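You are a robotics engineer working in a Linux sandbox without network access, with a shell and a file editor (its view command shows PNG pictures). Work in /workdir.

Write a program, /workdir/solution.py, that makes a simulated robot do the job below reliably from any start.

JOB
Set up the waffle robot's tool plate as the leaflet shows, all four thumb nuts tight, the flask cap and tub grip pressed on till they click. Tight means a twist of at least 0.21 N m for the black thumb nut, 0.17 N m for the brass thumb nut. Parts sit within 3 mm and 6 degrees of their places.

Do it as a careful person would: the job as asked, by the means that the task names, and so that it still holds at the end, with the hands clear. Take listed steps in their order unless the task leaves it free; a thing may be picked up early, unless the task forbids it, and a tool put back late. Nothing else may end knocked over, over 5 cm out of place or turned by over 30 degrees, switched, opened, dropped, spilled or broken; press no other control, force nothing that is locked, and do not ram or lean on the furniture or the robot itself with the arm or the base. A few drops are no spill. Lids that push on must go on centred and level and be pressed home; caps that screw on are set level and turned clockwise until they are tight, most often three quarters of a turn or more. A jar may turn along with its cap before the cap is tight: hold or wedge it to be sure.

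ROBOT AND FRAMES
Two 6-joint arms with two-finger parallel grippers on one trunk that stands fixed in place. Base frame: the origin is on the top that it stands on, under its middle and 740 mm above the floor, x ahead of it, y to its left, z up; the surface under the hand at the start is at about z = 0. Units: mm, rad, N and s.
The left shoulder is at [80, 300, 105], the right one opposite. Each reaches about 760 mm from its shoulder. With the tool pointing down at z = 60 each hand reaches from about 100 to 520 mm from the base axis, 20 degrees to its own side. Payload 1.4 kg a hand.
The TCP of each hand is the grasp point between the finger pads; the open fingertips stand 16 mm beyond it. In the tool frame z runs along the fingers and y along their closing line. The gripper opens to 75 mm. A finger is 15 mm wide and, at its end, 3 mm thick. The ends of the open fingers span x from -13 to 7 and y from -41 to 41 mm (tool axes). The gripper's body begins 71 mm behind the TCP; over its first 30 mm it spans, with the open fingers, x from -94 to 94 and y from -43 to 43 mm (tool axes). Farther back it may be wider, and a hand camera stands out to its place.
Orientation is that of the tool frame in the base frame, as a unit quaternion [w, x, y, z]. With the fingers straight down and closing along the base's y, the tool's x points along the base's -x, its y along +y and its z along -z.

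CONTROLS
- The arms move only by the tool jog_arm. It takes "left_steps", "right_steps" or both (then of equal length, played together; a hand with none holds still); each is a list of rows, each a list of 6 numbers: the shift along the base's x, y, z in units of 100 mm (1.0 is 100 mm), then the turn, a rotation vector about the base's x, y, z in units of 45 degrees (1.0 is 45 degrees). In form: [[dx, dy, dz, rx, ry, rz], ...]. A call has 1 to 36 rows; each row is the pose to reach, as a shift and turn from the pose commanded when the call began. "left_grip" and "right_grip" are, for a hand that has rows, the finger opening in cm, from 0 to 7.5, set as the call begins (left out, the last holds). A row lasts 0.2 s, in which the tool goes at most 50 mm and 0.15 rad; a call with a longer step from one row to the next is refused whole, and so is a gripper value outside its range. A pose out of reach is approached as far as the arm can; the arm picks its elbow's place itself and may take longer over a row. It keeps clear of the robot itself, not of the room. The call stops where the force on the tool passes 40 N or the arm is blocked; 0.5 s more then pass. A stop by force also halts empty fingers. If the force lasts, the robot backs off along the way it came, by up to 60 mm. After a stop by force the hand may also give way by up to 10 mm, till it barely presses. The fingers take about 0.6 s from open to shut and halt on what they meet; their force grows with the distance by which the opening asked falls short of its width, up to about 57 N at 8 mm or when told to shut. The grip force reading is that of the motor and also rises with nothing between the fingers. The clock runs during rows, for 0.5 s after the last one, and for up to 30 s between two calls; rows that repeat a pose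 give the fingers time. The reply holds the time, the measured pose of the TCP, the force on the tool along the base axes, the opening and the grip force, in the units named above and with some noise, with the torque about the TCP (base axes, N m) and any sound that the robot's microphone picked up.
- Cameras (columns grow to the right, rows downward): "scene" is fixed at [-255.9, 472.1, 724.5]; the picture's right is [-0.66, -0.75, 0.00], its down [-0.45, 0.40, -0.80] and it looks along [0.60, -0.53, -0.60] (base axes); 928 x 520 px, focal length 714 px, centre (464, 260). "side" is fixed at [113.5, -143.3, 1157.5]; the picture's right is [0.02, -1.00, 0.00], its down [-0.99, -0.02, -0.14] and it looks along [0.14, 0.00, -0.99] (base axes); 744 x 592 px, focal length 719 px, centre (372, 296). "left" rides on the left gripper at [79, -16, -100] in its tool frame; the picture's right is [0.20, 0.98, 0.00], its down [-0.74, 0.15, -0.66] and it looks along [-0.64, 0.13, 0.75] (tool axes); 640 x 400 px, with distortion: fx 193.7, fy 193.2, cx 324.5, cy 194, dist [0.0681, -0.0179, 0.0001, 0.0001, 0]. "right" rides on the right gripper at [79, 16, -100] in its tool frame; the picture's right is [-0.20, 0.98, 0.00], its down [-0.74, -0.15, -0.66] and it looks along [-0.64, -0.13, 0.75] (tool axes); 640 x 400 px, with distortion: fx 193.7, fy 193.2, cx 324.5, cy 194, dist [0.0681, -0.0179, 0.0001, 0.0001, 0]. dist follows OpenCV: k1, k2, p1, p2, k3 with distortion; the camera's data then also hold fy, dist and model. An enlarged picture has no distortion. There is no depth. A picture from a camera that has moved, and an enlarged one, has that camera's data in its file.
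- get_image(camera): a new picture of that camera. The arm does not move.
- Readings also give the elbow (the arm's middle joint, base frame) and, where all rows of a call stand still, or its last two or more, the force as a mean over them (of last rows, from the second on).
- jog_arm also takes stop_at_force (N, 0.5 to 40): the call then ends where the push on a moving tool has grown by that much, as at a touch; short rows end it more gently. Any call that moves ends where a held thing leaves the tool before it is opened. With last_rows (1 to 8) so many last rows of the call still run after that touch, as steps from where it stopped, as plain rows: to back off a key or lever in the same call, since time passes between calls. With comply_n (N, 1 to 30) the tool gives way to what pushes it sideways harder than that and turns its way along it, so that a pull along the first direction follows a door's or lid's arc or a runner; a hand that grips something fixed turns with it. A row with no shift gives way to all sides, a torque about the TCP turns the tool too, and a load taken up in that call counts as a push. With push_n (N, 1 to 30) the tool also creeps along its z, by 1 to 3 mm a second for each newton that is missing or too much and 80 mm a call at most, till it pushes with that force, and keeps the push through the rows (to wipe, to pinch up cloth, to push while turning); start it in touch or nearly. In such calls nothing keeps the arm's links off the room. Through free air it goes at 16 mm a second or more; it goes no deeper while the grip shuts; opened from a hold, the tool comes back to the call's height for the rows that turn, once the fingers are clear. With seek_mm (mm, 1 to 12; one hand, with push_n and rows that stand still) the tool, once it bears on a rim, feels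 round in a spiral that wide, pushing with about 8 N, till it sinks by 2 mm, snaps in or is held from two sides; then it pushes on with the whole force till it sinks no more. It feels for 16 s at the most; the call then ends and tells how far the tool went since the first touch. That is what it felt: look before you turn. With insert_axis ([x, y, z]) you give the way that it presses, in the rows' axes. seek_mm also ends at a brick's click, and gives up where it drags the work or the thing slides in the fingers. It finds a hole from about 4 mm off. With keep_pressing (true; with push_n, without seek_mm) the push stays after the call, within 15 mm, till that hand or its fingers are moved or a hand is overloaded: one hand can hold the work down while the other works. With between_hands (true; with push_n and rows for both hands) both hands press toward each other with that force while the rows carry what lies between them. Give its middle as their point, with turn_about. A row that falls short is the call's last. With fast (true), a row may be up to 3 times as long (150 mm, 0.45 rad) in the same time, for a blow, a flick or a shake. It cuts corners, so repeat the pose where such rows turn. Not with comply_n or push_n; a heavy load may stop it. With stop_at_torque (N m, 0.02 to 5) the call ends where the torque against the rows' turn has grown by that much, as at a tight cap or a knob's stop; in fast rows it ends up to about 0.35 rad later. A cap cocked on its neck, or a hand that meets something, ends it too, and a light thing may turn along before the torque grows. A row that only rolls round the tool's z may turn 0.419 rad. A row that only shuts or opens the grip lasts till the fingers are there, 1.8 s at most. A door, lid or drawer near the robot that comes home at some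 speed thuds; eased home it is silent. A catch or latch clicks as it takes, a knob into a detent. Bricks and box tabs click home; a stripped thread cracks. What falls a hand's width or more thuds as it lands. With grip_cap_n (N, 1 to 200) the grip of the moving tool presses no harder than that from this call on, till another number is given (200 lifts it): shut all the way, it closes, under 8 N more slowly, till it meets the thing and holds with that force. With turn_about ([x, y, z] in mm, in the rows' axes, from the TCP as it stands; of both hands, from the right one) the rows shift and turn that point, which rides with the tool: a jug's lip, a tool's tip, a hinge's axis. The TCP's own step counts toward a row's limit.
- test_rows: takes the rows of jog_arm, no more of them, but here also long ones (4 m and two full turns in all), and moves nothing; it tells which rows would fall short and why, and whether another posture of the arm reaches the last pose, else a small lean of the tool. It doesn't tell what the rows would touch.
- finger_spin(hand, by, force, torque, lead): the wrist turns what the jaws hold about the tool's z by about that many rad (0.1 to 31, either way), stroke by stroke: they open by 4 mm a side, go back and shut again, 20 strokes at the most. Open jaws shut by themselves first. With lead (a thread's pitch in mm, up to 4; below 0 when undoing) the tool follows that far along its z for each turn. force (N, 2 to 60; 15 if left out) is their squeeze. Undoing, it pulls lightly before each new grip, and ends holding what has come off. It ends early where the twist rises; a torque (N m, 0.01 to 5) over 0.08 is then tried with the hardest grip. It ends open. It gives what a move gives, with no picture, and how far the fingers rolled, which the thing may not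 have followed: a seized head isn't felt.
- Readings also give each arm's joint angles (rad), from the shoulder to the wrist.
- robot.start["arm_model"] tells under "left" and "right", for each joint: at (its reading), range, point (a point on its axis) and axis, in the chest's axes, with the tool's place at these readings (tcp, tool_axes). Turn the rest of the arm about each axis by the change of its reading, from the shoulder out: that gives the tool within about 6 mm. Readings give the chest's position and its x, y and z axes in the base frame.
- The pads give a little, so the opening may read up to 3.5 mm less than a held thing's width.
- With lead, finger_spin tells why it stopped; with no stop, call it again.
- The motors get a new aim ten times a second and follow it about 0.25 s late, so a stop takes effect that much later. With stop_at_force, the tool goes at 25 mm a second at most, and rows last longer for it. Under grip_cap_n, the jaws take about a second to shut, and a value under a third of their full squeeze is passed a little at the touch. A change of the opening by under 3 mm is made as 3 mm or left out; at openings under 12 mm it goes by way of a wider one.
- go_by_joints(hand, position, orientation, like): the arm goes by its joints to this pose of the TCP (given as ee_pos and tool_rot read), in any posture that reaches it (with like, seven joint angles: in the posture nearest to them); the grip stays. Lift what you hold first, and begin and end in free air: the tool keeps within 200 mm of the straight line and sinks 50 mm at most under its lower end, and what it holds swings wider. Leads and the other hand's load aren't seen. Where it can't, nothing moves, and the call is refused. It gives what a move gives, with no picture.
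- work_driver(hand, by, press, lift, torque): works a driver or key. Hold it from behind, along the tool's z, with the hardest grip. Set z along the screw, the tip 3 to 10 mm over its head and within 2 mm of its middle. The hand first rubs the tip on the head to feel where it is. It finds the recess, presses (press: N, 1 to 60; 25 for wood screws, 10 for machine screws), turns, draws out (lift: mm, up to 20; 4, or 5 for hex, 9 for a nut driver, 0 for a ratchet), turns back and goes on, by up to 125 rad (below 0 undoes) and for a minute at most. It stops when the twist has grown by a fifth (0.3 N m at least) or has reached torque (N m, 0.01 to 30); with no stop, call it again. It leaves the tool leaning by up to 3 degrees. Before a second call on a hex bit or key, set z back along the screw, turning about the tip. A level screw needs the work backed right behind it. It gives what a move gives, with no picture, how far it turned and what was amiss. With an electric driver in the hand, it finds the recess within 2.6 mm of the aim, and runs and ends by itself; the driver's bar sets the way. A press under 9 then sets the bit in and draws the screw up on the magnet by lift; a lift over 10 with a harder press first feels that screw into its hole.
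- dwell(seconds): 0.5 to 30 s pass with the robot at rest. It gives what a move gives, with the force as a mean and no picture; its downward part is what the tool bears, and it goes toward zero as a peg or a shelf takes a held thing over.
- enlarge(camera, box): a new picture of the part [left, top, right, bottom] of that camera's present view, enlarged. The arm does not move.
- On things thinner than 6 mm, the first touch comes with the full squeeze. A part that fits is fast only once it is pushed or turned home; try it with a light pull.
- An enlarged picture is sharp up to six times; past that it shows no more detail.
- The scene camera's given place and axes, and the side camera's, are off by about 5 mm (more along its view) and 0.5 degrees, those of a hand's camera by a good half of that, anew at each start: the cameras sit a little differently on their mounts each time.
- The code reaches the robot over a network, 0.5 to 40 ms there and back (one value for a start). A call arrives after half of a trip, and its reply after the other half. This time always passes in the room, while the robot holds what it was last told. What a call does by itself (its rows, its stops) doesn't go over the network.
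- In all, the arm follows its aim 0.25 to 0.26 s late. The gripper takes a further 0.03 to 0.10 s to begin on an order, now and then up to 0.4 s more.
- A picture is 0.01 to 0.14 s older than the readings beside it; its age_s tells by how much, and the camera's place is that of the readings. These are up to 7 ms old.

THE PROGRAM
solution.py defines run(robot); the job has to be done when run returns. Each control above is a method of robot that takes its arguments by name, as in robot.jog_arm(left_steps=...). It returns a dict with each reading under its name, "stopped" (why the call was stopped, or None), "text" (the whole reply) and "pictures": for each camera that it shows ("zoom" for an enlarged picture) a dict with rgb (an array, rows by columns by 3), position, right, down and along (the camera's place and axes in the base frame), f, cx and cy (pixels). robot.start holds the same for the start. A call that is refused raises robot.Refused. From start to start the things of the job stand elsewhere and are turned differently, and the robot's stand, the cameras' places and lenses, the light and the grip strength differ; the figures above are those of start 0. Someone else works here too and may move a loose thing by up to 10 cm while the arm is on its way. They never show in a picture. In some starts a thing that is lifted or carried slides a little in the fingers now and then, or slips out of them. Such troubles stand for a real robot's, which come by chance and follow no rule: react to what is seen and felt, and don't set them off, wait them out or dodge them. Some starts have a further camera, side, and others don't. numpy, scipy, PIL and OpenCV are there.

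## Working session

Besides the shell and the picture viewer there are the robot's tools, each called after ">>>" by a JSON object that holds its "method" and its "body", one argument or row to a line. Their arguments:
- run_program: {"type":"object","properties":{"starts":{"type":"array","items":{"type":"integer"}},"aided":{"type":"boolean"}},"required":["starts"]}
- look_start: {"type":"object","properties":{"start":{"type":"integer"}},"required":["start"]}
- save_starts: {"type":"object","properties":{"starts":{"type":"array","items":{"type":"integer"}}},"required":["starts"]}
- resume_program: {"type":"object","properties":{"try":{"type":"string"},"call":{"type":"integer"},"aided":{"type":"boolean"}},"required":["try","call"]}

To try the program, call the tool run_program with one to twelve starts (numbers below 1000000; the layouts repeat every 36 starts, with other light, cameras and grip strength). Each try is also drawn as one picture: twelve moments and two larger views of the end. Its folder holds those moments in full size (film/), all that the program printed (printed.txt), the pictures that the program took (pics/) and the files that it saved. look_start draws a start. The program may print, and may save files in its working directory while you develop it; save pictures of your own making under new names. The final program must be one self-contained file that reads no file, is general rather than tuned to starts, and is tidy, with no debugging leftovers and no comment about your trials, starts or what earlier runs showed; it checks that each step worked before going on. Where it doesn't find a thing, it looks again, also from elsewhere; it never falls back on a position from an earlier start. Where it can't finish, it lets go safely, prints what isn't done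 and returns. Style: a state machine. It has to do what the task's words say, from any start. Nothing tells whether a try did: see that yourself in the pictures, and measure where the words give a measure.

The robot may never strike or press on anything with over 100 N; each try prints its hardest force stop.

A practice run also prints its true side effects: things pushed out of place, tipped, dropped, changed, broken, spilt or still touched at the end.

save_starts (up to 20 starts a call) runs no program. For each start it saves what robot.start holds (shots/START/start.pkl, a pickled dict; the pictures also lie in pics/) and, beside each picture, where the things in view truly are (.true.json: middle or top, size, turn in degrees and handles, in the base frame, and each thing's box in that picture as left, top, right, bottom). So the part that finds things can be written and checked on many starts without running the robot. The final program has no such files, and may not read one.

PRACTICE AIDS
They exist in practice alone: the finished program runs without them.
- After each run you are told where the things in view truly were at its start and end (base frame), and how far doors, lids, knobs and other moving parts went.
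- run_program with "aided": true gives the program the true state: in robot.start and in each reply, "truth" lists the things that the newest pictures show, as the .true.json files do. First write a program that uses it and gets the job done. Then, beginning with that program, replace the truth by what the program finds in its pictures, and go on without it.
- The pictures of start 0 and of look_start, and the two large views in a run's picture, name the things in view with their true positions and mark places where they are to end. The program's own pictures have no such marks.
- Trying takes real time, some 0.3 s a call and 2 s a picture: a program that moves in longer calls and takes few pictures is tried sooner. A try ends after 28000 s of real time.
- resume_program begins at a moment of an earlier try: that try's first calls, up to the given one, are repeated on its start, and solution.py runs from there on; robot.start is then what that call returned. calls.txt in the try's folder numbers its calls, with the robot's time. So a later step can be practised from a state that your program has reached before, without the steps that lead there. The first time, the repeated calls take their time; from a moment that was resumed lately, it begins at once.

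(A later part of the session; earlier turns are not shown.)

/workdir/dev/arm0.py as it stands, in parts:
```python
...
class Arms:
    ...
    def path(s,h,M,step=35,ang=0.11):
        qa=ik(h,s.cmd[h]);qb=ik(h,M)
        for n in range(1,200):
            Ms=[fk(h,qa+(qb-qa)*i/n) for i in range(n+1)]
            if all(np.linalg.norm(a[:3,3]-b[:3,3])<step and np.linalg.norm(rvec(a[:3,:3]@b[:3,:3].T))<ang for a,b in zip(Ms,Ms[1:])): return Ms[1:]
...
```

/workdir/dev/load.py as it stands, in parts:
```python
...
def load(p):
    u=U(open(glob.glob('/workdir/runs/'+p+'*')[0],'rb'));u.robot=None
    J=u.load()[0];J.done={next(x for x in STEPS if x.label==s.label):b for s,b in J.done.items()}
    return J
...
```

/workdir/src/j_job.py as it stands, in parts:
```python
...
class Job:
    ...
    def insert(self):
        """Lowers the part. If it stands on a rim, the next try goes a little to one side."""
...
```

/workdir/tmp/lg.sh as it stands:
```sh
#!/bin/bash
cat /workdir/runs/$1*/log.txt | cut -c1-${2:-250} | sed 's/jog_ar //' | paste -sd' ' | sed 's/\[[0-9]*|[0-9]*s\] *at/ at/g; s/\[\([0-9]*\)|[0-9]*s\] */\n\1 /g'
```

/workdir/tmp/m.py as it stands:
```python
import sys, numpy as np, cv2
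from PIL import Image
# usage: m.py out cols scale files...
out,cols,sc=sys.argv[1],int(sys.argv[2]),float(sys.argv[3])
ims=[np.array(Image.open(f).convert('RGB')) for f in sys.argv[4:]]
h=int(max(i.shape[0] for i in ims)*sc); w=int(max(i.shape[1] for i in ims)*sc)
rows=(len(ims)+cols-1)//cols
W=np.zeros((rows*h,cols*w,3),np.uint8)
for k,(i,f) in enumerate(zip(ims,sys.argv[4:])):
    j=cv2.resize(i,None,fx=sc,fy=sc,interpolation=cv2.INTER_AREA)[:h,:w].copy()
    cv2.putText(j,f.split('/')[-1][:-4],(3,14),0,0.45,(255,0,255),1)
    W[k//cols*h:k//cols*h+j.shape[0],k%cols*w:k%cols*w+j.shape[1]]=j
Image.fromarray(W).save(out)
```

```bash
cd /workdir; for s in 149 91 189 180 181 182 186 188 192; do echo == $s; tmp/lg.sh 062_start$s 200 | awk '/APPROACH skewer/{on=1} /APPROACH (clamp|brass)/{on=0} /APPROACH clamp/{c=1} /APPROACH brass/{c=0} (on && /INSERT|RELEASE|CHECK|APPROACH/) || (c && /CHECK|RESEAT/) {print} on && /^[0-9]+ [lr] (1[3-9]) .*gap 1[01]/ {print "      ", $0; getline; print "      ", $0}' | cut -c1-150 | sed 's/gap.*at/at/'; done
```

```text
== 149
376 APPROACH skewer left w12+14 tilt 0 skew 0 at [476 187 0] -> final 
392 INSERT [0.4 0.4 9.9][-0.1 0.2 0.2] 
       393 l 15 [-2.4 -0.0 -8.6]  -> [298.0 -16.4 53.3] F [-4 6 1] M [0.04 0.00 0.04] at [-0.2 0.5 1.4] 
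       394 l 2 [1.7 -0.6 -2.5]  -> [298.6 -16.5 52.8] F [-2 2 4] M [0.03 0.00 0.05] at [-0.7 0.3 2.9] 
394 RELEASE [-0.8 0.3 1.0][0.2 0.2 0.1] 
397 CHECK [-0.7 0.4 0.5] 1.1 
399 APPROACH skewer left w12+14 tilt -10 skew 0 at [255 280 0] -> final 
419 INSERT [0.5 0.2 8.0][-0.2 -0.0 -0.1] 
       420 l 15 [-2.0 -1.3 -8.3]  -> [287.0 -52.3 59.4] F [-2 4 -2] M [-0.04 -0.09 0.07] at [-0.1 -0.2 0.7] 
       421 l 1 [1.0 -0.7 -2.8]  -> [287.9 -52.3 57.6] F [-2 2 1] M [0.03 -0.05 0.05] at [0.0 -0.1 0.9] 
421 RELEASE [0.2 0.0 -1.1][0.2 -0.2 -0.1] 
424 CHECK [0.6 -0.2 0.4] 0.3 
455 CHECK [-0.3 -0.1 0.6] 3.5 
458 RESEAT  
480 APPROACH skewer left w12+14 tilt -15 skew 0 at [301 -2 27] -> final 
502 INSERT [0.6 0.9 6.3][0.1 0.1 0.1] 
       503 l 15 [-3.1 -1.2 -8.0]  -> [287.3 -14.2 57.7] F [-2 4 1] M [0.01 -0.06 0.05] at [3.5 0.8 3.3] 
       504 l 3 [1.1 -0.4 -2.8]  -> [288.0 -14.3 56.7] F [-4 4 6] M [0.03 -0.06 0.06] at [3.2 0.8 4.4] 
       505 l 13 [0.7 4.1 101.0]  -> [286.8 -10.5 151.5] F [2 -4 2] M [0.05 0.01 -0.04] at [1.2 0.9 0.0] 
       506 l 1 [-1.6 -2.4 -4.7]  -> [285.0 -13.5 147.5] F [2 -6 2] M [0.09 0.00 0.02] at [-0.3 -0.9 0.6] 
517 RELEASE [303.1 -2.1 31.2][0.6 -0.9 -91.1] 
522 APPROACH skewer left w12+14 tilt -10 skew 0 at [304 -40 25] -> final 
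542 INSERT [-5.0 -0.8 14.6][-0.3 2.4 0.2] 
       543 l 16 [0.7 0.6 -12.3]  -> [307.0 -14.7 58.7] F [2 2 28] M [0.27 -0.17 0.06] at [-4.0 0.1 8.2] 
       544 l 4 [2.1 0.5 -3.3]  -> [306.9 -14.6 56.6] F [3 2 29] M [0.28 -0.14 0.00] at [-5.1 0.2 7.8] 
550 INSERT [-8.0 -1.2 14.0][0.8 -8.4 -1.5] 
       551 l 19 [6.3 4.8 -22.0]  -> [308.9 -15.3 62.5] F [-2 2 15] M [0.19 -0.01 -0.01] gap 10.8 56.2 stopped in row 10 (left hand): the force on the 
       552 l 9 [27.2 3.8 -44.9]  -> [307.2 -16.1 62.5] F [2 0 16] M [0.19 0.02 -0.04] gap 10.8 55.8 stopped in row 4 (left hand): the force on the too
       553 l 14 [28.1 -38.6 37.7]  -> [339.4 -51.8 92.3] F [3 -3 1] M [-0.03 0.00 0.00] at [
       554 l 3 [-27.6 -0.4 22.8]  -> [311.2 -50.9 112.8] F [6 -5 2] M [0.04 -0.06 0.00] at [
562 RELEASE [294.7 -39.6 38.0][-3.5 10.6 -92.1] 
583 APPROACH skewer left w12+14 tilt -15 skew 0 at [299 -3 28] -> final 
601 INSERT [-0.4 -0.5 8.6][0.3 0.0 -0.3] 
       602 l 15 [-0.6 -0.0 -8.9]  -> [283.7 -13.2 58.2] F [-1 3 -1] M [-0.01 -0.09 0.08] at 
       603 l 1 [1.0 -0.2 -2.1]  -> [284.8 -13.1 57.7] F [-2 1 2] M [0.09 0.04 0.04] at [0.3 
603 RELEASE [0.5 -0.2 -0.5][-0.2 -0.3 -0.2] 
606 CHECK [0.6 0.6 1.5] 0.8 
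624 APPROACH skewer left w12+14 tilt -4 skew 0 at [298 -39 28] -> final 
642 INSERT [-0.2 0.2 6.9][-0.1 0.0 -0.2] 
       643 l 15 [-2.0 -0.7 -8.5]  -> [285.0 -52.4 62.1] F [-2 1 1] M [-0.01 0.02 0.08] at [1
       644 l 2 [1.2 -0.5 -3.3]  -> [285.6 -52.4 59.0] F [-1 -0 2] M [0.02 -0.02 0.07] at [0.
644 RELEASE [0.5 0.3 -1.1][0.0 0.1 0.1] 
647 CHECK [0.1 -0.3 0.7] 0.4 
680 CHECK [-0.4 -0.3 -0.4] 0.3 
== 91
439 APPROACH skewer left w12+14 tilt 0 skew 0 at [199 667 0] -> final 
455 INSERT [0.3 0.2 6.9][-0.1 0.1 -0.0] 
       456 l 15 [-1.5 -0.4 -5.8]  -> [301.9 391.6 50.3] F [-4 -0 0] M [-0.05 -0.10 -0.02] at [0.6 0.2 1.2] 
       457 l 2 [1.4 -0.0 -3.9]  -> [302.5 391.9 49.6] F [-3 -0 9] M [-0.11 -0.20 0.01] at [0.2 0.5 2.5] 
457 RELEASE [0.2 0.5 0.5][0.0 0.0 0.0] 
460 CHECK [-0.6 -0.2 -0.1] 0.5 
462 APPROACH skewer left w12+14 tilt 20 skew 0 at [348 717 0] -> final 
482 INSERT [0.7 -0.2 9.2][0.1 -0.6 0.3] 
       483 l 15 [-3.0 0.4 -9.1]  -> [286.0 353.8 45.2] F [-3 1 -2] M [-0.01 -0.03 -0.04] at [0.7 0.0 0.5] 
       484 l 1 [1.5 0.1 -3.4]  -> [285.9 353.6 44.3] F [0 1 11] M [-0.11 0.03 -0.03] at [-0.4 -0.2 1.7] 
484 RELEASE [-0.3 -0.2 -0.2][-0.0 -0.3 -0.0] 
487 CHECK [-0.4 -0.0 -0.2] 0.7 
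548 CHECK [-0.4 -0.2 -0.2] 0.2 
== 189
395 APPROACH skewer right w12+48 tilt -30 skew -40,0 at [100 191 0] -> [264 110 0] 
       411 r 16 [3.1 -2.5 110.7]  -> [243.6 122.6 145.8] F [-1 0 2] M [0.00 -0.03 -0.06] at [-0.6 2.2 -0.8] 
       412 r 1 [1.0 -2.8 0.6]  -> [243.2 119.0 142.4] F [-1 8 1] M [0.01 0.04 -0.02] at [-1.0 -1.1 -1.9] 
427 RELEASE [-0.3 -3.4 9.8][-0.7 0.7 -5.4] 
447 APPROACH skewer left w12+14 tilt 0 skew 0 at [264 107 -0] -> final 
       460 l 15 [38.5 -112.2 32.3]  -> [305.4 -2.2 68.3] F [-1 1 2] M [0.07 -0.01 -0.02] at [-0.3 0.2 -0.3] 
       461 view 115 left body 0.97 dock 0.95 cap 0.90 holder 1.00 plate 0.98 clamp 0.87 skewer 0.94 
463 INSERT [-0.1 -0.2 7.6][0.3 0.3 -0.0] 
       464 l 15 [-0.8 0.6 -7.8]  -> [306.6 -2.6 54.4] F [-3 4 8] M [0.06 -0.27 0.06] at [0.7 -0.2 4.5] 
       465 l 3 [1.5 -0.9 -2.2]  -> [306.9 -2.8 53.9] F [-2 2 10] M [0.06 -0.34 -0.01] at [0.0 -0.3 5.9] 
471 INSERT [-0.4 0.2 7.5][-0.0 0.0 -0.0] 
       472 l 15 [-0.7 0.6 -7.5]  -> [305.3 -2.4 52.0] F [-4 4 2] M [0.05 -0.17 0.00] at [1.4 0.7 1.5] 
       473 l 2 [1.3 -0.9 -2.1]  -> [305.2 -2.8 51.7] F [-3 4 5] M [0.07 -0.19 -0.05] at [0.2 0.4 3.2] 
473 RELEASE [0.3 0.3 1.3][-0.2 -0.2 -0.1] 
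476 CHECK [-0.5 -0.2 -0.1] 0.6 
478 APPROACH skewer left w12+14 tilt 0 skew 0 at [376 300 0] -> final 
496 INSERT [0.1 -0.1 6.9][0.1 0.1 0.1] 
       497 l 15 [-2.2 -0.6 -7.4]  -> [305.0 -40.6 56.2] F [-4 6 5] M [0.05 -0.28 0.01] at [1.4 0.4 4.0] 
       498 l 2 [1.3 -0.5 -2.3]  -> [305.9 -40.4 55.6] F [-2 4 9] M [0.02 -0.28 0.02] at [1.4 0.7 5.3] 
502 INSERT [-0.4 -0.3 7.6][0.0 0.1 -0.0] 
       503 l 15 [-0.6 0.6 -9.6]  -> [301.2 -42.3 53.9] F [1 -0 2] M [0.09 -0.02 -0.03] at [-0.4 0.4 1.3] 
       504 l 2 [1.4 -0.5 -2.3]  -> [301.4 -42.2 52.9] F [0 -1 5] M [0.05 -0.01 0.03] at [-1.3 0.5 2.3] 
504 RELEASE [-1.5 0.5 0.2][0.1 0.3 0.0] 
507 CHECK [-1.6 0.7 -1.8] 1.7 
542 CHECK [-0.2 0.1 0.2] 3.4 
545 RESEAT  
568 APPROACH skewer right w12+14 tilt -9 skew 0 at [303 -7 26] -> final 
593 RELEASE [302.4 -5.1 36.2][0.7 -3.1 -90.0] 
599 APPROACH skewer left w12+14 tilt -25 skew 0 at [300 -44 26] -> final 
619 INSERT [4.0 -0.5 14.9][-0.3 -1.6 0.1] 
       620 l 17 [-2.7 -0.5 -8.6]  -> [299.6 -3.8 61.8] F [-2 -3 12] M [0.08 -0.07 0.06] at [10.1 -1.7 13.8] 
       621 l 6 [1.1 0.9 -4.2]  -> [301.7 -3.9 60.7] F [-7 2 17] M [0.02 0.05 0.06] at [10.9 -1.9 14.2] 
627 INSERT [6.8 -2.2 15.9][-0.7 -2.2 0.3] 
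       628 l 18 [-4.5 1.2 -9.1]  -> [292.1 -2.9 60.3] F [0 -1 15] M [-0.01 -0.23 -0.02] at [7.2 -0.7 13.7] 
       629 l 6 [1.8 1.2 -4.2]  -> [293.6 -1.6 58.3] F [-3 0 21] M [0.05 -0.07 0.04] at [6.6 0.3 13.2] 
635 INSERT [4.5 -2.0 15.4][-0.9 -1.4 0.3] 
       636 l 18 [-2.9 2.1 -9.2]  -> [291.0 0.0 56.1] F [-2 -1 24] M [-0.02 -0.30 0.02] at [6.9 -0.7 12.2] 
       637 l 5 [2.1 0.1 -3.8]  -> [292.1 0.4 53.6] F [-4 -1 25] M [-0.03 -0.21 0.01] at [6.0 -0.3 10.8] 
643 INSERT [3.8 -1.6 15.5][-1.0 -1.3 0.4] 
       644 l 18 [-3.5 1.6 -10.0]  -> [290.7 1.0 52.6] F [-2 0 28] M [-0.03 -0.44 0.00] at [7.7 -0.4 13.5] 
       645 l 5 [2.5 0.1 -3.3]  -> [291.9 0.8 52.0] F [-7 -2 38] M [-0.05 0.03 -0.04] at [6.6 -0.9 13.3] 
651 INSERT [4.1 -1.3 15.8][-0.6 -1.6 0.4] 
       652 l 17 [-2.7 0.7 -8.6]  -> [294.6 -1.2 63.5] F [1 -1 6] M [-0.06 -0.13 -0.07] gap 10.8 54.4 stopped in row 10 (left hand): the force on the t
       653 l 11 [-56.0 24.6 -72.9]  -> [302.1 3.1 62.5] F [1 0 4] M [0.03 -0.23 0.02] gap 10.8 53.8 stopped in row 8 (left hand): the force on the too
       656 l 17 [-9.2 -55.1 73.0]  -> [222.8 4.1 132.6] F [-2 5 -2] M [-0.04 -0.04 -0.04] gap 10.8 53.9  left hand out of reach, approached as far as 
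       657 l 10 [-9.0 46.9 -134.3]  -> [214.8 57.0 24.9] F [-1 -0 8] M [-0.12 0.12 -0.01] gap 10.8 53.7 stopped in row 10 (left hand): the force on th
== 180
412 APPROACH skewer left w12+14 tilt 0 skew 0 at [418 186 -0] -> final 
432 INSERT [0.0 0.7 8.4][0.0 -0.1 -0.1] 
       433 l 15 [-1.2 0.3 -9.5]  -> [304.4 -3.0 51.4] F [-6 4 0] M [0.02 -0.13 0.03] at [0.2 0.3 1.2] 
       434 l 2 [1.2 -0.6 -3.0]  -> [304.7 -3.2 50.8] F [0 -1 8] M [0.03 -0.24 -0.04] at [-0.4 0.2 2.6] 
434 RELEASE [-0.3 0.1 0.6][-0.4 0.0 0.1] 
437 CHECK [-0.4 0.1 0.1] 0.4 
439 APPROACH skewer left w12+14 tilt 0 skew 0 at [488 184 -0] -> final 
458 INSERT [-0.1 0.4 6.3][0.4 0.1 -0.1] 
       459 l 15 [-1.8 0.1 -8.2]  -> [305.0 -41.7 54.2] F [-5 4 3] M [0.04 -0.17 0.06] at [2.4 0.8 2.0] 
       460 l 2 [0.9 -0.8 -2.9]  -> [305.5 -41.3 53.4] F [3 -3 12] M [0.08 -0.28 0.05] at [1.9 1.2 3.1] 
460 RELEASE [1.9 1.1 1.2][-0.2 -0.1 0.1] 
463 CHECK [0.3 -0.0 2.1] 2.8 
465 APPROACH skewer left w12+14 tilt -12 skew 0 at [305 -46 28] -> final 
483 INSERT [-0.3 -0.3 7.9][0.2 0.0 0.0] 
       484 l 15 [-0.3 0.2 -7.9]  -> [292.6 -38.2 54.6] F [-4 5 1] M [-0.02 -0.05 0.05] at [-0.4 0.0 2.3] 
       485 l 2 [1.1 -0.4 -2.6]  -> [293.4 -38.0 54.0] F [-3 0 8] M [-0.03 0.10 0.01] at [-0.6 0.2 3.7] 
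485 RELEASE [-0.5 0.2 1.8][0.1 -0.1 -0.1] 
488 CHECK [-0.5 -0.2 2.5] 1.5 
491 APPROACH skewer right w12+14 tilt -11 skew 0 at [305 -46 29] -> final 
508 INSERT [-0.2 -0.3 7.6][0.1 0.3 -0.2] 
       509 r 15 [-1.7 0.0 -6.1]  -> [316.4 -43.6 53.5] F [-6 -3 -2] M [0.00 -0.06 -0.01] at [1.4 -0.5 0.1] 
       510 r 1 [1.7 0.4 -3.4]  -> [316.3 -43.7 52.9] F [-2 -2 6] M [-0.03 -0.07 -0.02] at [0.2 -0.6 1.5] 
510 RELEASE [0.1 -0.6 -0.6][-0.3 -0.1 -0.0] 
513 CHECK [-0.5 0.2 -0.1] 0.6 
544 CHECK [0.5 0.3 -0.0] 0.5 
== 181
353 APPROACH skewer left w12+14 tilt 0 skew 0 at [174 458 0] -> [172 88 0] 
370 RELEASE [0.2 0.7 -0.3][0.0 -0.0 0.1] 
375 APPROACH skewer left w12+14 tilt 0 skew 0 at [172 88 -0] -> final 
391 INSERT [-0.6 0.1 6.7][-0.0 -0.4 -0.0] 
       392 l 15 [-0.5 -0.2 -6.0]  -> [303.0 294.5 48.8] F [-2 -1 3] M [0.09 -0.07 0.06] at [0.4 0.2 0.7] 
       393 l 1 [0.9 -0.2 -3.1]  -> [303.7 293.8 48.4] F [4 -0 10] M [-0.04 -0.14 -0.06] at [0.1 -0.5 2.3] 
393 RELEASE [0.2 -0.5 0.3][-0.0 -0.1 -0.3] 
396 CHECK [-0.5 0.2 0.0] 0.5 
398 APPROACH skewer left w12+14 tilt 9 skew 0 at [440 551 0] -> [401 422 0] 
416 RELEASE [-0.5 0.5 0.0][-0.2 0.1 -0.2] 
421 APPROACH skewer left w12+14 tilt 0 skew 0 at [400 422 0] -> final 
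438 INSERT [0.1 0.5 8.3][0.0 -0.2 -0.1] 
       439 l 15 [-1.4 -0.8 -7.2]  -> [303.1 254.4 48.5] F [-4 -1 2] M [0.05 -0.09 0.03] at [0.5 0.3 0.7] 
       440 l 1 [1.0 -0.0 -2.9]  -> [303.7 254.4 48.1] F [-3 -1 7] M [0.03 -0.14 0.05] at [0.1 0.3 2.3] 
440 RELEASE [0.1 0.3 0.3][0.1 -0.1 0.0] 
443 CHECK [-0.5 -0.0 -0.1] 0.7 
473 CHECK [0.3 0.0 0.1] 0.6 
== 182
381 APPROACH skewer right w12+14 tilt 30 skew 0 at [557 -25 0] -> final 
399 INSERT [0.4 0.4 7.8][0.0 -0.2 0.1] 
       400 r 15 [-1.3 -0.2 -8.9]  -> [287.2 -108.5 50.3] F [-3 -3 -3] M [0.08 -0.05 -0.04] at [0.4 0.1 1.0] 
       401 r 2 [1.7 0.9 -2.0]  -> [287.6 -107.8 48.8] F [-1 -1 5] M [0.01 0.06 -0.03] at [-0.2 0.7 1.6] 
401 RELEASE [-0.0 0.6 -0.3][0.1 -0.5 -0.2] 
404 CHECK [-0.2 0.0 -0.2] 0.7 
406 APPROACH skewer right w12+14 tilt 0 skew 0 at [106 84 -0] -> final 
436 RELEASE [106.0 84.7 2.7][4.2 0.5 35.3] 
441 APPROACH skewer right w12+14 tilt 0 skew 0 at [106 84 0] -> final 
458 INSERT [-0.2 0.5 8.0][-0.1 0.0 -0.1] 
       459 r 15 [-1.6 -1.3 -7.6]  -> [303.3 -145.3 48.9] F [-4 -2 -1] M [-0.02 -0.09 -0.03] at [-0.4 -0.5 0.1] 
       460 r 1 [2.1 0.6 -2.3]  -> [303.9 -144.8 48.6] F [-3 -2 3] M [0.01 -0.08 -0.06] at [-0.8 0.0 1.8] 
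460 RELEASE [-0.8 -0.0 -0.2][-0.2 0.0 0.1] 
463 CHECK [-0.6 -0.3 -0.2] 0.6 
494 CHECK [-0.1 0.4 -0.3] 0.3 
== 186
367 APPROACH skewer left w12+14 tilt 0 skew 0 at [351 400 0] -> final 
       381 l 19 [-50.7 -210.6 34.6]  -> [303.2 192.1 69.1] F [-0 0 2] M [-0.01 0.04 -0.02] at [-0.7 0.5 -0.6] 
       382 view 101 left body 0.93 dock 0.97 skewer 0.68 holder 1.00 plate 1.00 skewer 0.76 
384 INSERT [0.1 -0.0 7.6][0.1 -0.3 0.1] 
       385 l 15 [-1.5 0.2 -7.0]  -> [303.0 190.8 50.3] F [-2 1 -1] M [0.02 -0.06 -0.02] at [0.5 0.2 0.2] 
       386 l 1 [1.8 -0.3 -1.1]  -> [303.7 190.9 50.0] F [1 -1 3] M [0.06 -0.05 0.00] at [0.2 0.2 1.9] 
386 RELEASE [0.1 0.3 -0.1][0.2 0.1 0.3] 
389 CHECK [-0.3 0.5 0.5] 1.1 
391 APPROACH skewer left w12+14 tilt 0 skew 0 at [470 64 -0] -> final 
407 INSERT [0.7 0.3 7.2][-0.0 0.2 0.1] 
       408 l 15 [-2.0 -0.2 -6.4]  -> [301.7 151.0 48.9] F [-3 2 1] M [0.01 -0.03 0.03] at [0.9 0.3 1.3] 
       409 l 2 [1.2 -0.1 -3.2]  -> [301.6 150.7 48.2] F [-1 1 11] M [0.05 -0.01 0.04] at [-0.2 0.0 2.6] 
409 RELEASE [-0.2 0.1 0.6][0.2 -0.0 -0.0] 
412 CHECK [-0.7 -0.2 0.1] 0.3 
438 CHECK [0.2 -0.4 -0.2] 0.3 
== 188
367 APPROACH skewer left w12+14 tilt 0 skew 0 at [350 203 -0] -> final 
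387 INSERT [0.3 -0.2 8.6][-0.2 0.0 0.1] 
       388 l 15 [-1.0 0.3 -8.6]  -> [289.0 -114.8 57.7] F [-4 7 -1] M [0.00 -0.06 0.07] at [0.2 0.3 1.2] 
       389 l 2 [0.9 -0.1 -2.0]  -> [289.7 -114.7 56.6] F [-1 1 1] M [0.05 -0.04 0.01] at [-0.0 0.4 2.1] 
389 RELEASE [0.1 0.4 0.1][-0.1 -0.3 0.0] 
392 CHECK [0.5 -0.0 -0.1] 0.3 
394 APPROACH skewer left w12+14 tilt 0 skew 0,-10 at [75 147 0] -> [121 40 0] 
410 RELEASE [0.9 -0.4 0.8][-0.1 -0.0 -0.1] 
416 APPROACH skewer right w12+14 tilt 0 skew 0 at [121 39 0] -> final 
       432 r 19 [58.3 -41.5 303.4]  -> [173.8 11.6 352.3] F [0 0 1] M [0.05 0.04 -0.01] gap 10.9 54.2   t654 
       433 r 19 [125.5 -148.5 -283.0]  -> [299.6 -135.2 68.7] F [1 0 2] M [0.01 0.06 0.01] at [-2.3 3.1 -0.1] 
436 INSERT [0.2 -0.4 7.4][0.1 0.3 0.1] 
       437 r 15 [-2.2 0.7 -7.2]  -> [303.6 -139.8 56.0] F [-2 -2 14] M [-0.17 -0.31 -0.05] at [2.6 -1.4 4.8] 
       438 r 3 [1.2 0.7 -2.4]  -> [303.5 -139.5 55.6] F [2 0 20] M [-0.27 -0.33 0.00] at [1.5 -1.2 6.3] 
442 INSERT [0.6 -0.4 7.3][0.2 0.0 0.2] 
       443 r 15 [-1.2 -0.0 -7.6]  -> [300.9 -137.4 51.5] F [-4 -1 0] M [0.00 -0.10 0.00] at [1.2 -0.7 0.1] 
       444 r 1 [1.2 -0.1 -2.0]  -> [301.1 -137.4 51.1] F [-4 -3 4] M [-0.04 -0.16 -0.02] at [0.3 -0.5 1.7] 
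444 RELEASE [0.5 -0.6 -0.3][-0.3 -0.8 0.2] 
447 CHECK [-0.7 -0.5 0.2] 0.6 
477 CHECK [-0.4 -0.4 -0.3] 0.5 
== 192
371 APPROACH skewer left w12+14 tilt -20 skew 0 at [186 194 1] -> final 
393 APPROACH skewer right w12+14 tilt 0 skew 0 at [237 155 -0] -> final 
       409 r 19 [20.2 -35.6 -36.3]  -> [305.0 -0.5 64.5] F [2 1 1] M [-0.04 0.04 0.01] at [0.8 1.8 -0.8] 
       410 view 107 right body 0.95 dock 0.93 holder 0.99 plate 0.98 cradle 0.96 skewer 0.88 
425 RELEASE [237.7 152.0 1.8][1.0 0.4 99.7] 
430 APPROACH skewer right w12+14 tilt 0 skew 0 at [238 152 -0] -> final 
       443 r 19 [54.9 -115.2 63.7]  -> [284.9 37.8 100.6] F [-3 -4 -3] M [0.02 -0.02 0.04] gap 10.8 53.3   t697 
       444 r 19 [30.8 -37.2 -35.3]  -> [314.6 -0.5 65.9] F [3 3 2] M [-0.03 0.01 0.03] at [0.6 2.0 -2.1] 
447 INSERT [0.6 -0.1 10.4][-0.1 -0.2 -0.0] 
       448 r 15 [-1.8 -0.4 -9.9]  -> [314.1 -2.9 53.1] F [-6 -5 -1] M [-0.02 -0.05 0.03] at [0.7 -0.1 1.4] 
       449 r 2 [1.2 0.3 -3.6]  -> [314.4 -3.0 50.5] F [1 1 2] M [-0.05 -0.04 -0.01] at [0.1 -0.2 0.8] 
449 RELEASE [0.2 -0.3 -1.2][-0.3 -0.3 -0.1] 
452 CHECK [-0.6 -0.2 -0.3] 0.7 
455 APPROACH skewer left w12+14 tilt -10 skew 0 at [237 290 -0] -> final 
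       468 l 19 [83.4 -126.2 89.0]  -> [332.0 162.8 118.0] F [-4 2 -3] M [0.03 -0.01 0.06] gap 11.0 53.7   t731 
       469 l 18 [-49.4 -221.3 -44.2]  -> [284.5 -57.1 74.6] F [-1 2 -0] M [0.02 0.10 -0.03] at [-2.2 0.9 -2.5] 
474 INSERT [-0.0 -0.8 9.4][0.0 0.1 -0.3] 
       475 l 15 [-1.6 1.2 -12.0]  -> [286.3 -59.3 60.3] F [-2 5 -0] M [-0.02 -0.04 0.03] at [1.5 -0.1 -0.1] 
       476 l 1 [1.4 -0.6 -2.3]  -> [287.1 -59.0 58.6] F [-2 2 1] M [0.04 -0.03 0.04] at [1.2 0.1 0.2] 
476 RELEASE [1.4 0.1 -1.7][0.2 -0.5 -0.1] 
479 CHECK [0.6 -0.1 0.2] 0.6 
510 CHECK [-0.1 -0.5 -0.3] 0.3 
```

```bash
cd /workdir; sed -n '/^def fork_body_shape/,/^def tub_shape/p' src/c_shapes.py; grep -n "view" runs/062_start189/log.txt | grep -E "^\S*\[(47[0-6]|49[2-9]|50[0-7]|52[5-9]|542|574)\|" | cut -c1-120
```

```text
def fork_body_shape():
    shape = Shape()
    shape.block(0, 0, 60, 44, 0, 10, 2, rings=('foot',))
    shape.block(0, 0, 25, 44, 10, 16, 0.3, rings=('top',), corners=())
    for i in (1, -1):
        shape.block(27.75 * i, 0, 4.5, 44, 10, 16, 0.3, rings=('top',), corners=((i, 1), (i, -1)))
        for j in (1, -1):
            shape.block(19 * i, 20.25 * j, 15, 3.5, 10, 13, 0.1, rings=('top',), corners=(),
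                        keep=lambda x, y: abs(abs(x) - 19) < 6.5)
    shape.pin(0, 0, 6, 16, 45, 1)
    return shape


def skewer_shape():
    shape = Shape()
    shape.block(0, 0, 12, 36, 0, 12)
    shape.wire(grid([0], np.arange(19.5, 92, 3), [6]), Y, 1.5)
    shape.solid(0, 62, 2.4, 88, 4.8, 7.2)
    return shape


def clamp_shape():
    shape = Shape()
    shape.block(0, 0, 60, 36, 0, 16, 2.5, rings=('top',))
    shape.ring(0, 0, 60, 36, 2.5, 0, 'foot', keep=lambda x, y: abs(abs(x) - 19) > 7)
    shape.disc(0, 0, 6.8, 16, 'rim')
    shape.disc(0, 0, 6.8, 0, 'mouth')
    for x in (19, -19):
        shape.ring(x, 0, 13, 36, 0.1, 0, 'mouth', keep=lambda x, y: abs(y) < 17.5)
    return shape


def nut_shape(diameter, collar, bore):
    shape = Shape()
    shape.rod(0, 0, diameter, 5, 16)
    shape.rod(0, 0, collar, 0, 5, rings=('foot',))
    shape.disc(0, 0, bore, 16, 'rim')
    shape.disc(0, 0, bore, 0, 'mouth')
    return shape


def cap_shape():
    shape = Shape()
    shape.rod(0, 0, 29, 0, 17.5)
    shape.disc(0, 0, 22, 0, 'mouth')
    return shape


def flask_shape():
    shape = Shape()
    shape.balls.append((20, 24.2, 4, 41))
    shape.flank(0, 0, (10.5, 10.5), (46, 92))
    shape.disc(0, 0, 21, 92, 'clear')
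    shape.solid(0, 0, 19, 19, 0, 91, 9.5)
    shape.hull([(r * np.cos(a), r * np.sin(a), z) for a in np.arange(8) * np.pi / 4
                for r, z in ((12, 0), (21, 9), (24, 20), (21, 31), (11, 41))])
    return shape


def tub_shape():
766:[471|854s]   view 119 left body 0.97 dock 0.98 holder 1.00 plate 0.98 cap 1.00 skewer 0.94
777:[476|862s]   view 120 left body 0.93 dock 0.98 cap 0.91 holder 1.00 plate 0.98 skewer 0.99
804:[492|881s]   view 125 left dock 0.86 holder 0.99 body 0.93 skewer 0.99 plate 1.00 grip 0.73 skewer 0.91
809:[494|883s]   view 126 left dock 0.87 holder 1.00 body 0.91 skewer 0.97 plate 1.00 grip 0.76 skewer 0.92
813:[496|885s]   view 127 left dock 0.90 holder 1.00 body 0.90 skewer 0.98 plate 1.00 skewer 0.92
823:[500|893s]   view 128 left dock 0.87 body 0.94 holder 0.97 skewer 0.97 plate 1.00 grip 0.87 skewer 0.91
827:[502|895s]   view 129 left holder 0.99 dock 0.88 body 0.94 skewer 0.99 plate 1.00 grip 0.82 skewer 0.92
838:[507|904s]   view 130 left dock 0.95 body 0.84 holder 0.99 skewer 0.99 grip 0.71 plate 1.00 skewer 0.94
869:[525|924s]   view 135 left dock 0.95 body 0.92 holder 0.99 skewer 0.99 skewer 0.96 plate 0.98 clamp 0.96
874:[527|926s]   view 136 left dock 0.94 body 0.95 holder 0.98 skewer 0.96 skewer 0.99 plate 0.98 clamp 0.97
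878:[529|929s]   view 137 left dock 0.90 body 0.97 holder 1.00 skewer 0.97 skewer 0.99 plate 0.98 clamp 0.96
907:[542|947s]   view 140 left dock 0.96 body 0.96 skewer 0.98 plate 1.00 clamp 0.86
```

```bash
cd /workdir; python3 tmp/m.py tmp/m.png 2 1 runs/062_start189/v127.jpg runs/062_start189/v130.jpg runs/062_start189/v135.jpg runs/062_start189/v146.jpg; ls runs/062_start189/pics | tail -3
```

```text
698_zoom.png
700_zoom.json
700_zoom.png
```

View /workdir/tmp/m.png

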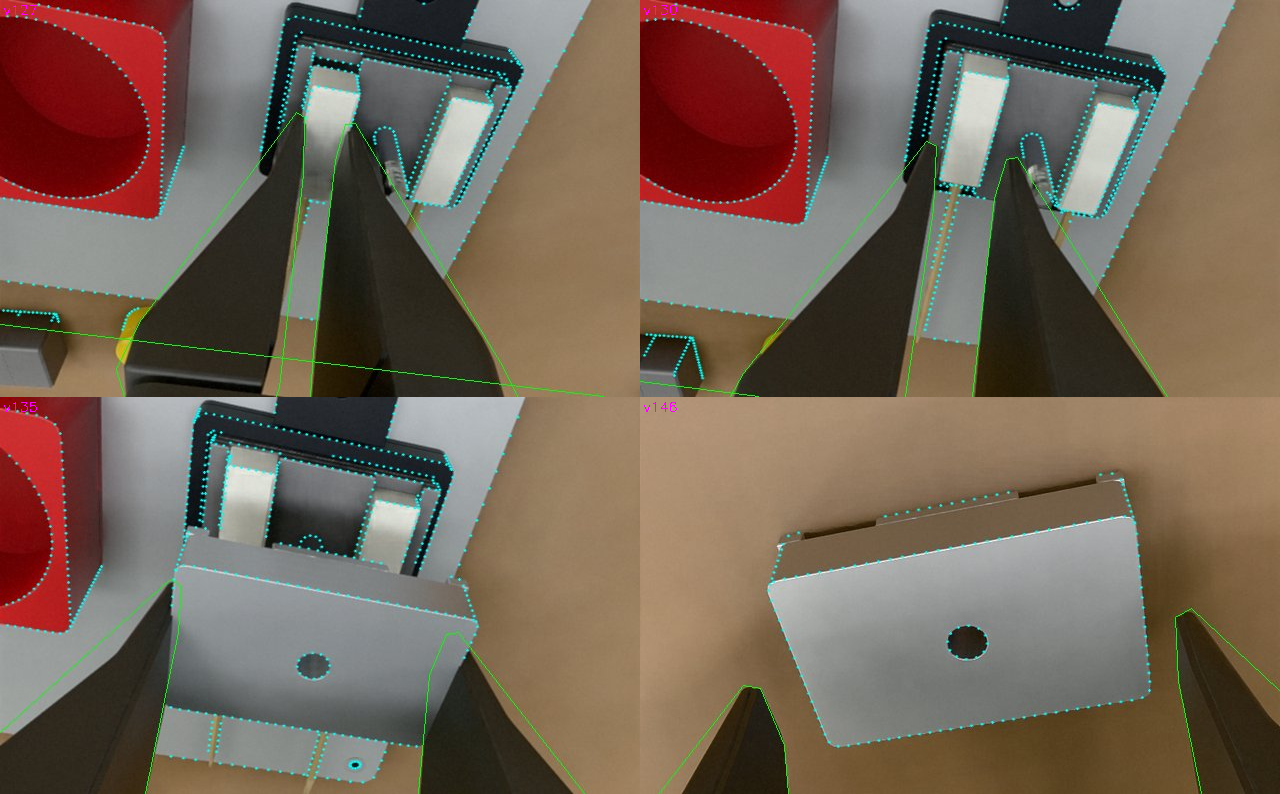

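```bash
cd /workdir; tmp/lg.sh 062_start182 200 | sed -n '/^406 /,/^424 /p' | grep -E "held err|[A-Z]{4}|view" | cut -c1-130; tmp/lg.sh 062_start192 200 | sed -n '/^371 /,/^412 /p' | grep -E "held err|[A-Z]{4}|view|gap 0" | cut -c1-130;  tmp/lg.sh 062_start149 200 | sed -n '/^480 /,/^506 /p' | grep -E "held err|[A-Z]{4}|view|gap 0" | cut -c1-130; cat > tmp/trails.py <<'EOF'
import sys,glob;sys.path.insert(0,'/workdir/dev')
from load import *
T=[]
for r in ('062_start180','062_start181','062_start182','062_start91','062_start188','062_start192','062_start184','058_start84','058_start85'):
    for p in sorted(glob.glob('/workdir/runs/%s/s*_choose.pkl'%r))[::2]:
        J=load(p[len('/workdir/runs/'):][:-len('_choose.pkl')])
        T+=[J.rig.servos[h].trails[:,0]/DEG for h in SIDES]
T=np.array(T);print(len(T));np.set_printoptions(precision=2,suppress=True);print(np.percentile(T,[0,2,50,98,100],0))
EOF
python3 tmp/trails.py
```

```text
406 APPROACH skewer right w12+14 tilt 0 skew 0 at [106 84 -0] -> final 
409 view 108 right skewer 0.97 
411 view 109 right skewer 0.89 
413 view 110 right skewer 0.92 
413 GRASP  
418 view 111 right skewer 0.86 
418 held err [-194.5 223.8 -18.0][0.6 -0.5 125.9] slide [-0.5 0.3 0.4][-0.2 -0.4 -1.2] 
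418 CARRY  
421 view 112 right holder 1.00 body 0.94 cradle 0.97 dock 0.97 skewer 0.97 plate 0.92 cap 0.94 grip 0.48 skewer 0.94 
421 held err [-2.3 -2.5 19.9][-0.8 -3.3 -0.7] slide [-0.1 0.2 -2.3][0.1 -3.6 -0.3] 
421 PUT_BACK  
371 APPROACH skewer left w12+14 tilt -20 skew 0 at [186 194 1] -> final 
374 view 99 left skewer 0.87 skewer 0.97 
376 view 100 left skewer 0.09 skewer 0.66 
376 SEARCH  
384 view 101 right skewer 0.89 clamp 0.94 plate 0.87 
391 view 102 right body 0.97 dock 0.85 plate 0.99 skewer 0.84 
391 CHOOSE left skewer try 1 missing [] 
393 APPROACH skewer right w12+14 tilt 0 skew 0 at [237 155 -0] -> final 
396 view 103 right skewer 0.86 plate 0.99 skewer 0.94 
398 view 104 right skewer 0.93 
400 view 105 right skewer 0.89 
400 GRASP  
407 view 106 right skewer 0.86 
407 held err [-63.0 158.5 -18.8][-1.3 0.5 -170.1] slide [0.4 -0.1 -2.5][-0.2 -0.0 -0.1] 
407 CARRY  
410 view 107 right body 0.95 dock 0.93 holder 0.99 plate 0.98 cradle 0.96 skewer 0.88 
410 held err [0.8 1.8 15.6][-0.6 -0.1 0.4] slide [0.4 -0.1 -2.5][-0.3 -0.2 -0.0] 
410 PUT_BACK  
480 APPROACH skewer left w12+14 tilt -15 skew 0 at [301 -2 27] -> final 
483 view 130 left holder 0.94 dock 0.87 body 0.99 cradle 0.93 skewer 0.91 plate 0.91 nut 0.64 nut 0.82 skewer 0.91 
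485 view 131 left body 0.86 dock 0.81 skewer 0.92 skewer 0.91 holder 0.94 plate 0.93 
487 view 132 left body 0.85 dock 0.85 skewer 0.94 skewer 0.91 holder 0.98 plate 1.00 
487 GRASP  
494 view 133 left body 0.95 dock 0.94 skewer 0.98 skewer 0.87 
494 held err [-1.9 0.2 8.0][1.1 5.6 -0.7] slide [-0.9 0.3 -1.2][-1.7 -0.7 -0.4] 
494 CARRY  
496 view 134 left dock 0.87 body 0.95 holder 0.92 skewer 0.95 plate 1.00 skewer 0.82 
496 held err [-2.1 0.3 16.8][-0.2 0.6 0.3] slide [-0.8 0.4 -1.4][-2.1 -0.9 -0.6] 
496 ALIGN  
498 view 135 left body 0.96 dock 0.83 skewer 0.96 holder 0.93 plate 1.00 skewer 0.91 
498 held err [1.4 -0.4 12.9][-1.7 -7.4 0.3] slide [3.1 -0.2 -5.9][-3.4 6.8 -1.7] 
500 view 136 left body 0.94 dock 0.95 skewer 0.98 skewer 0.89 
500 held err [-0.5 0.7 7.0][0.7 1.2 -0.1] slide [2.3 -0.1 -4.6][-2.9 5.4 -1.4] 
502 view 137 left body 0.94 dock 0.92 skewer 0.98 skewer 0.87 
502 held err [0.6 0.9 6.3][0.1 0.1 0.1] slide [2.3 -0.1 -4.4][-2.6 5.7 -1.3] 
502 INSERT [0.6 0.9 6.3][0.1 0.1 0.1] 
504 ALIGN  
504 PUT_BACK  
254
[[-0.59 -0.73 -1.52 -0.83 -0.6  -1.44]
 [-0.46 -0.48 -1.05 -0.69 -0.52 -1.19]
 [-0.04  0.04  0.03 -0.01  0.08 -0.08]
 [ 0.32  0.52  0.87  0.6   0.47  0.82]
 [ 0.43  0.7   1.54  0.79  0.9   1.18]]
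```

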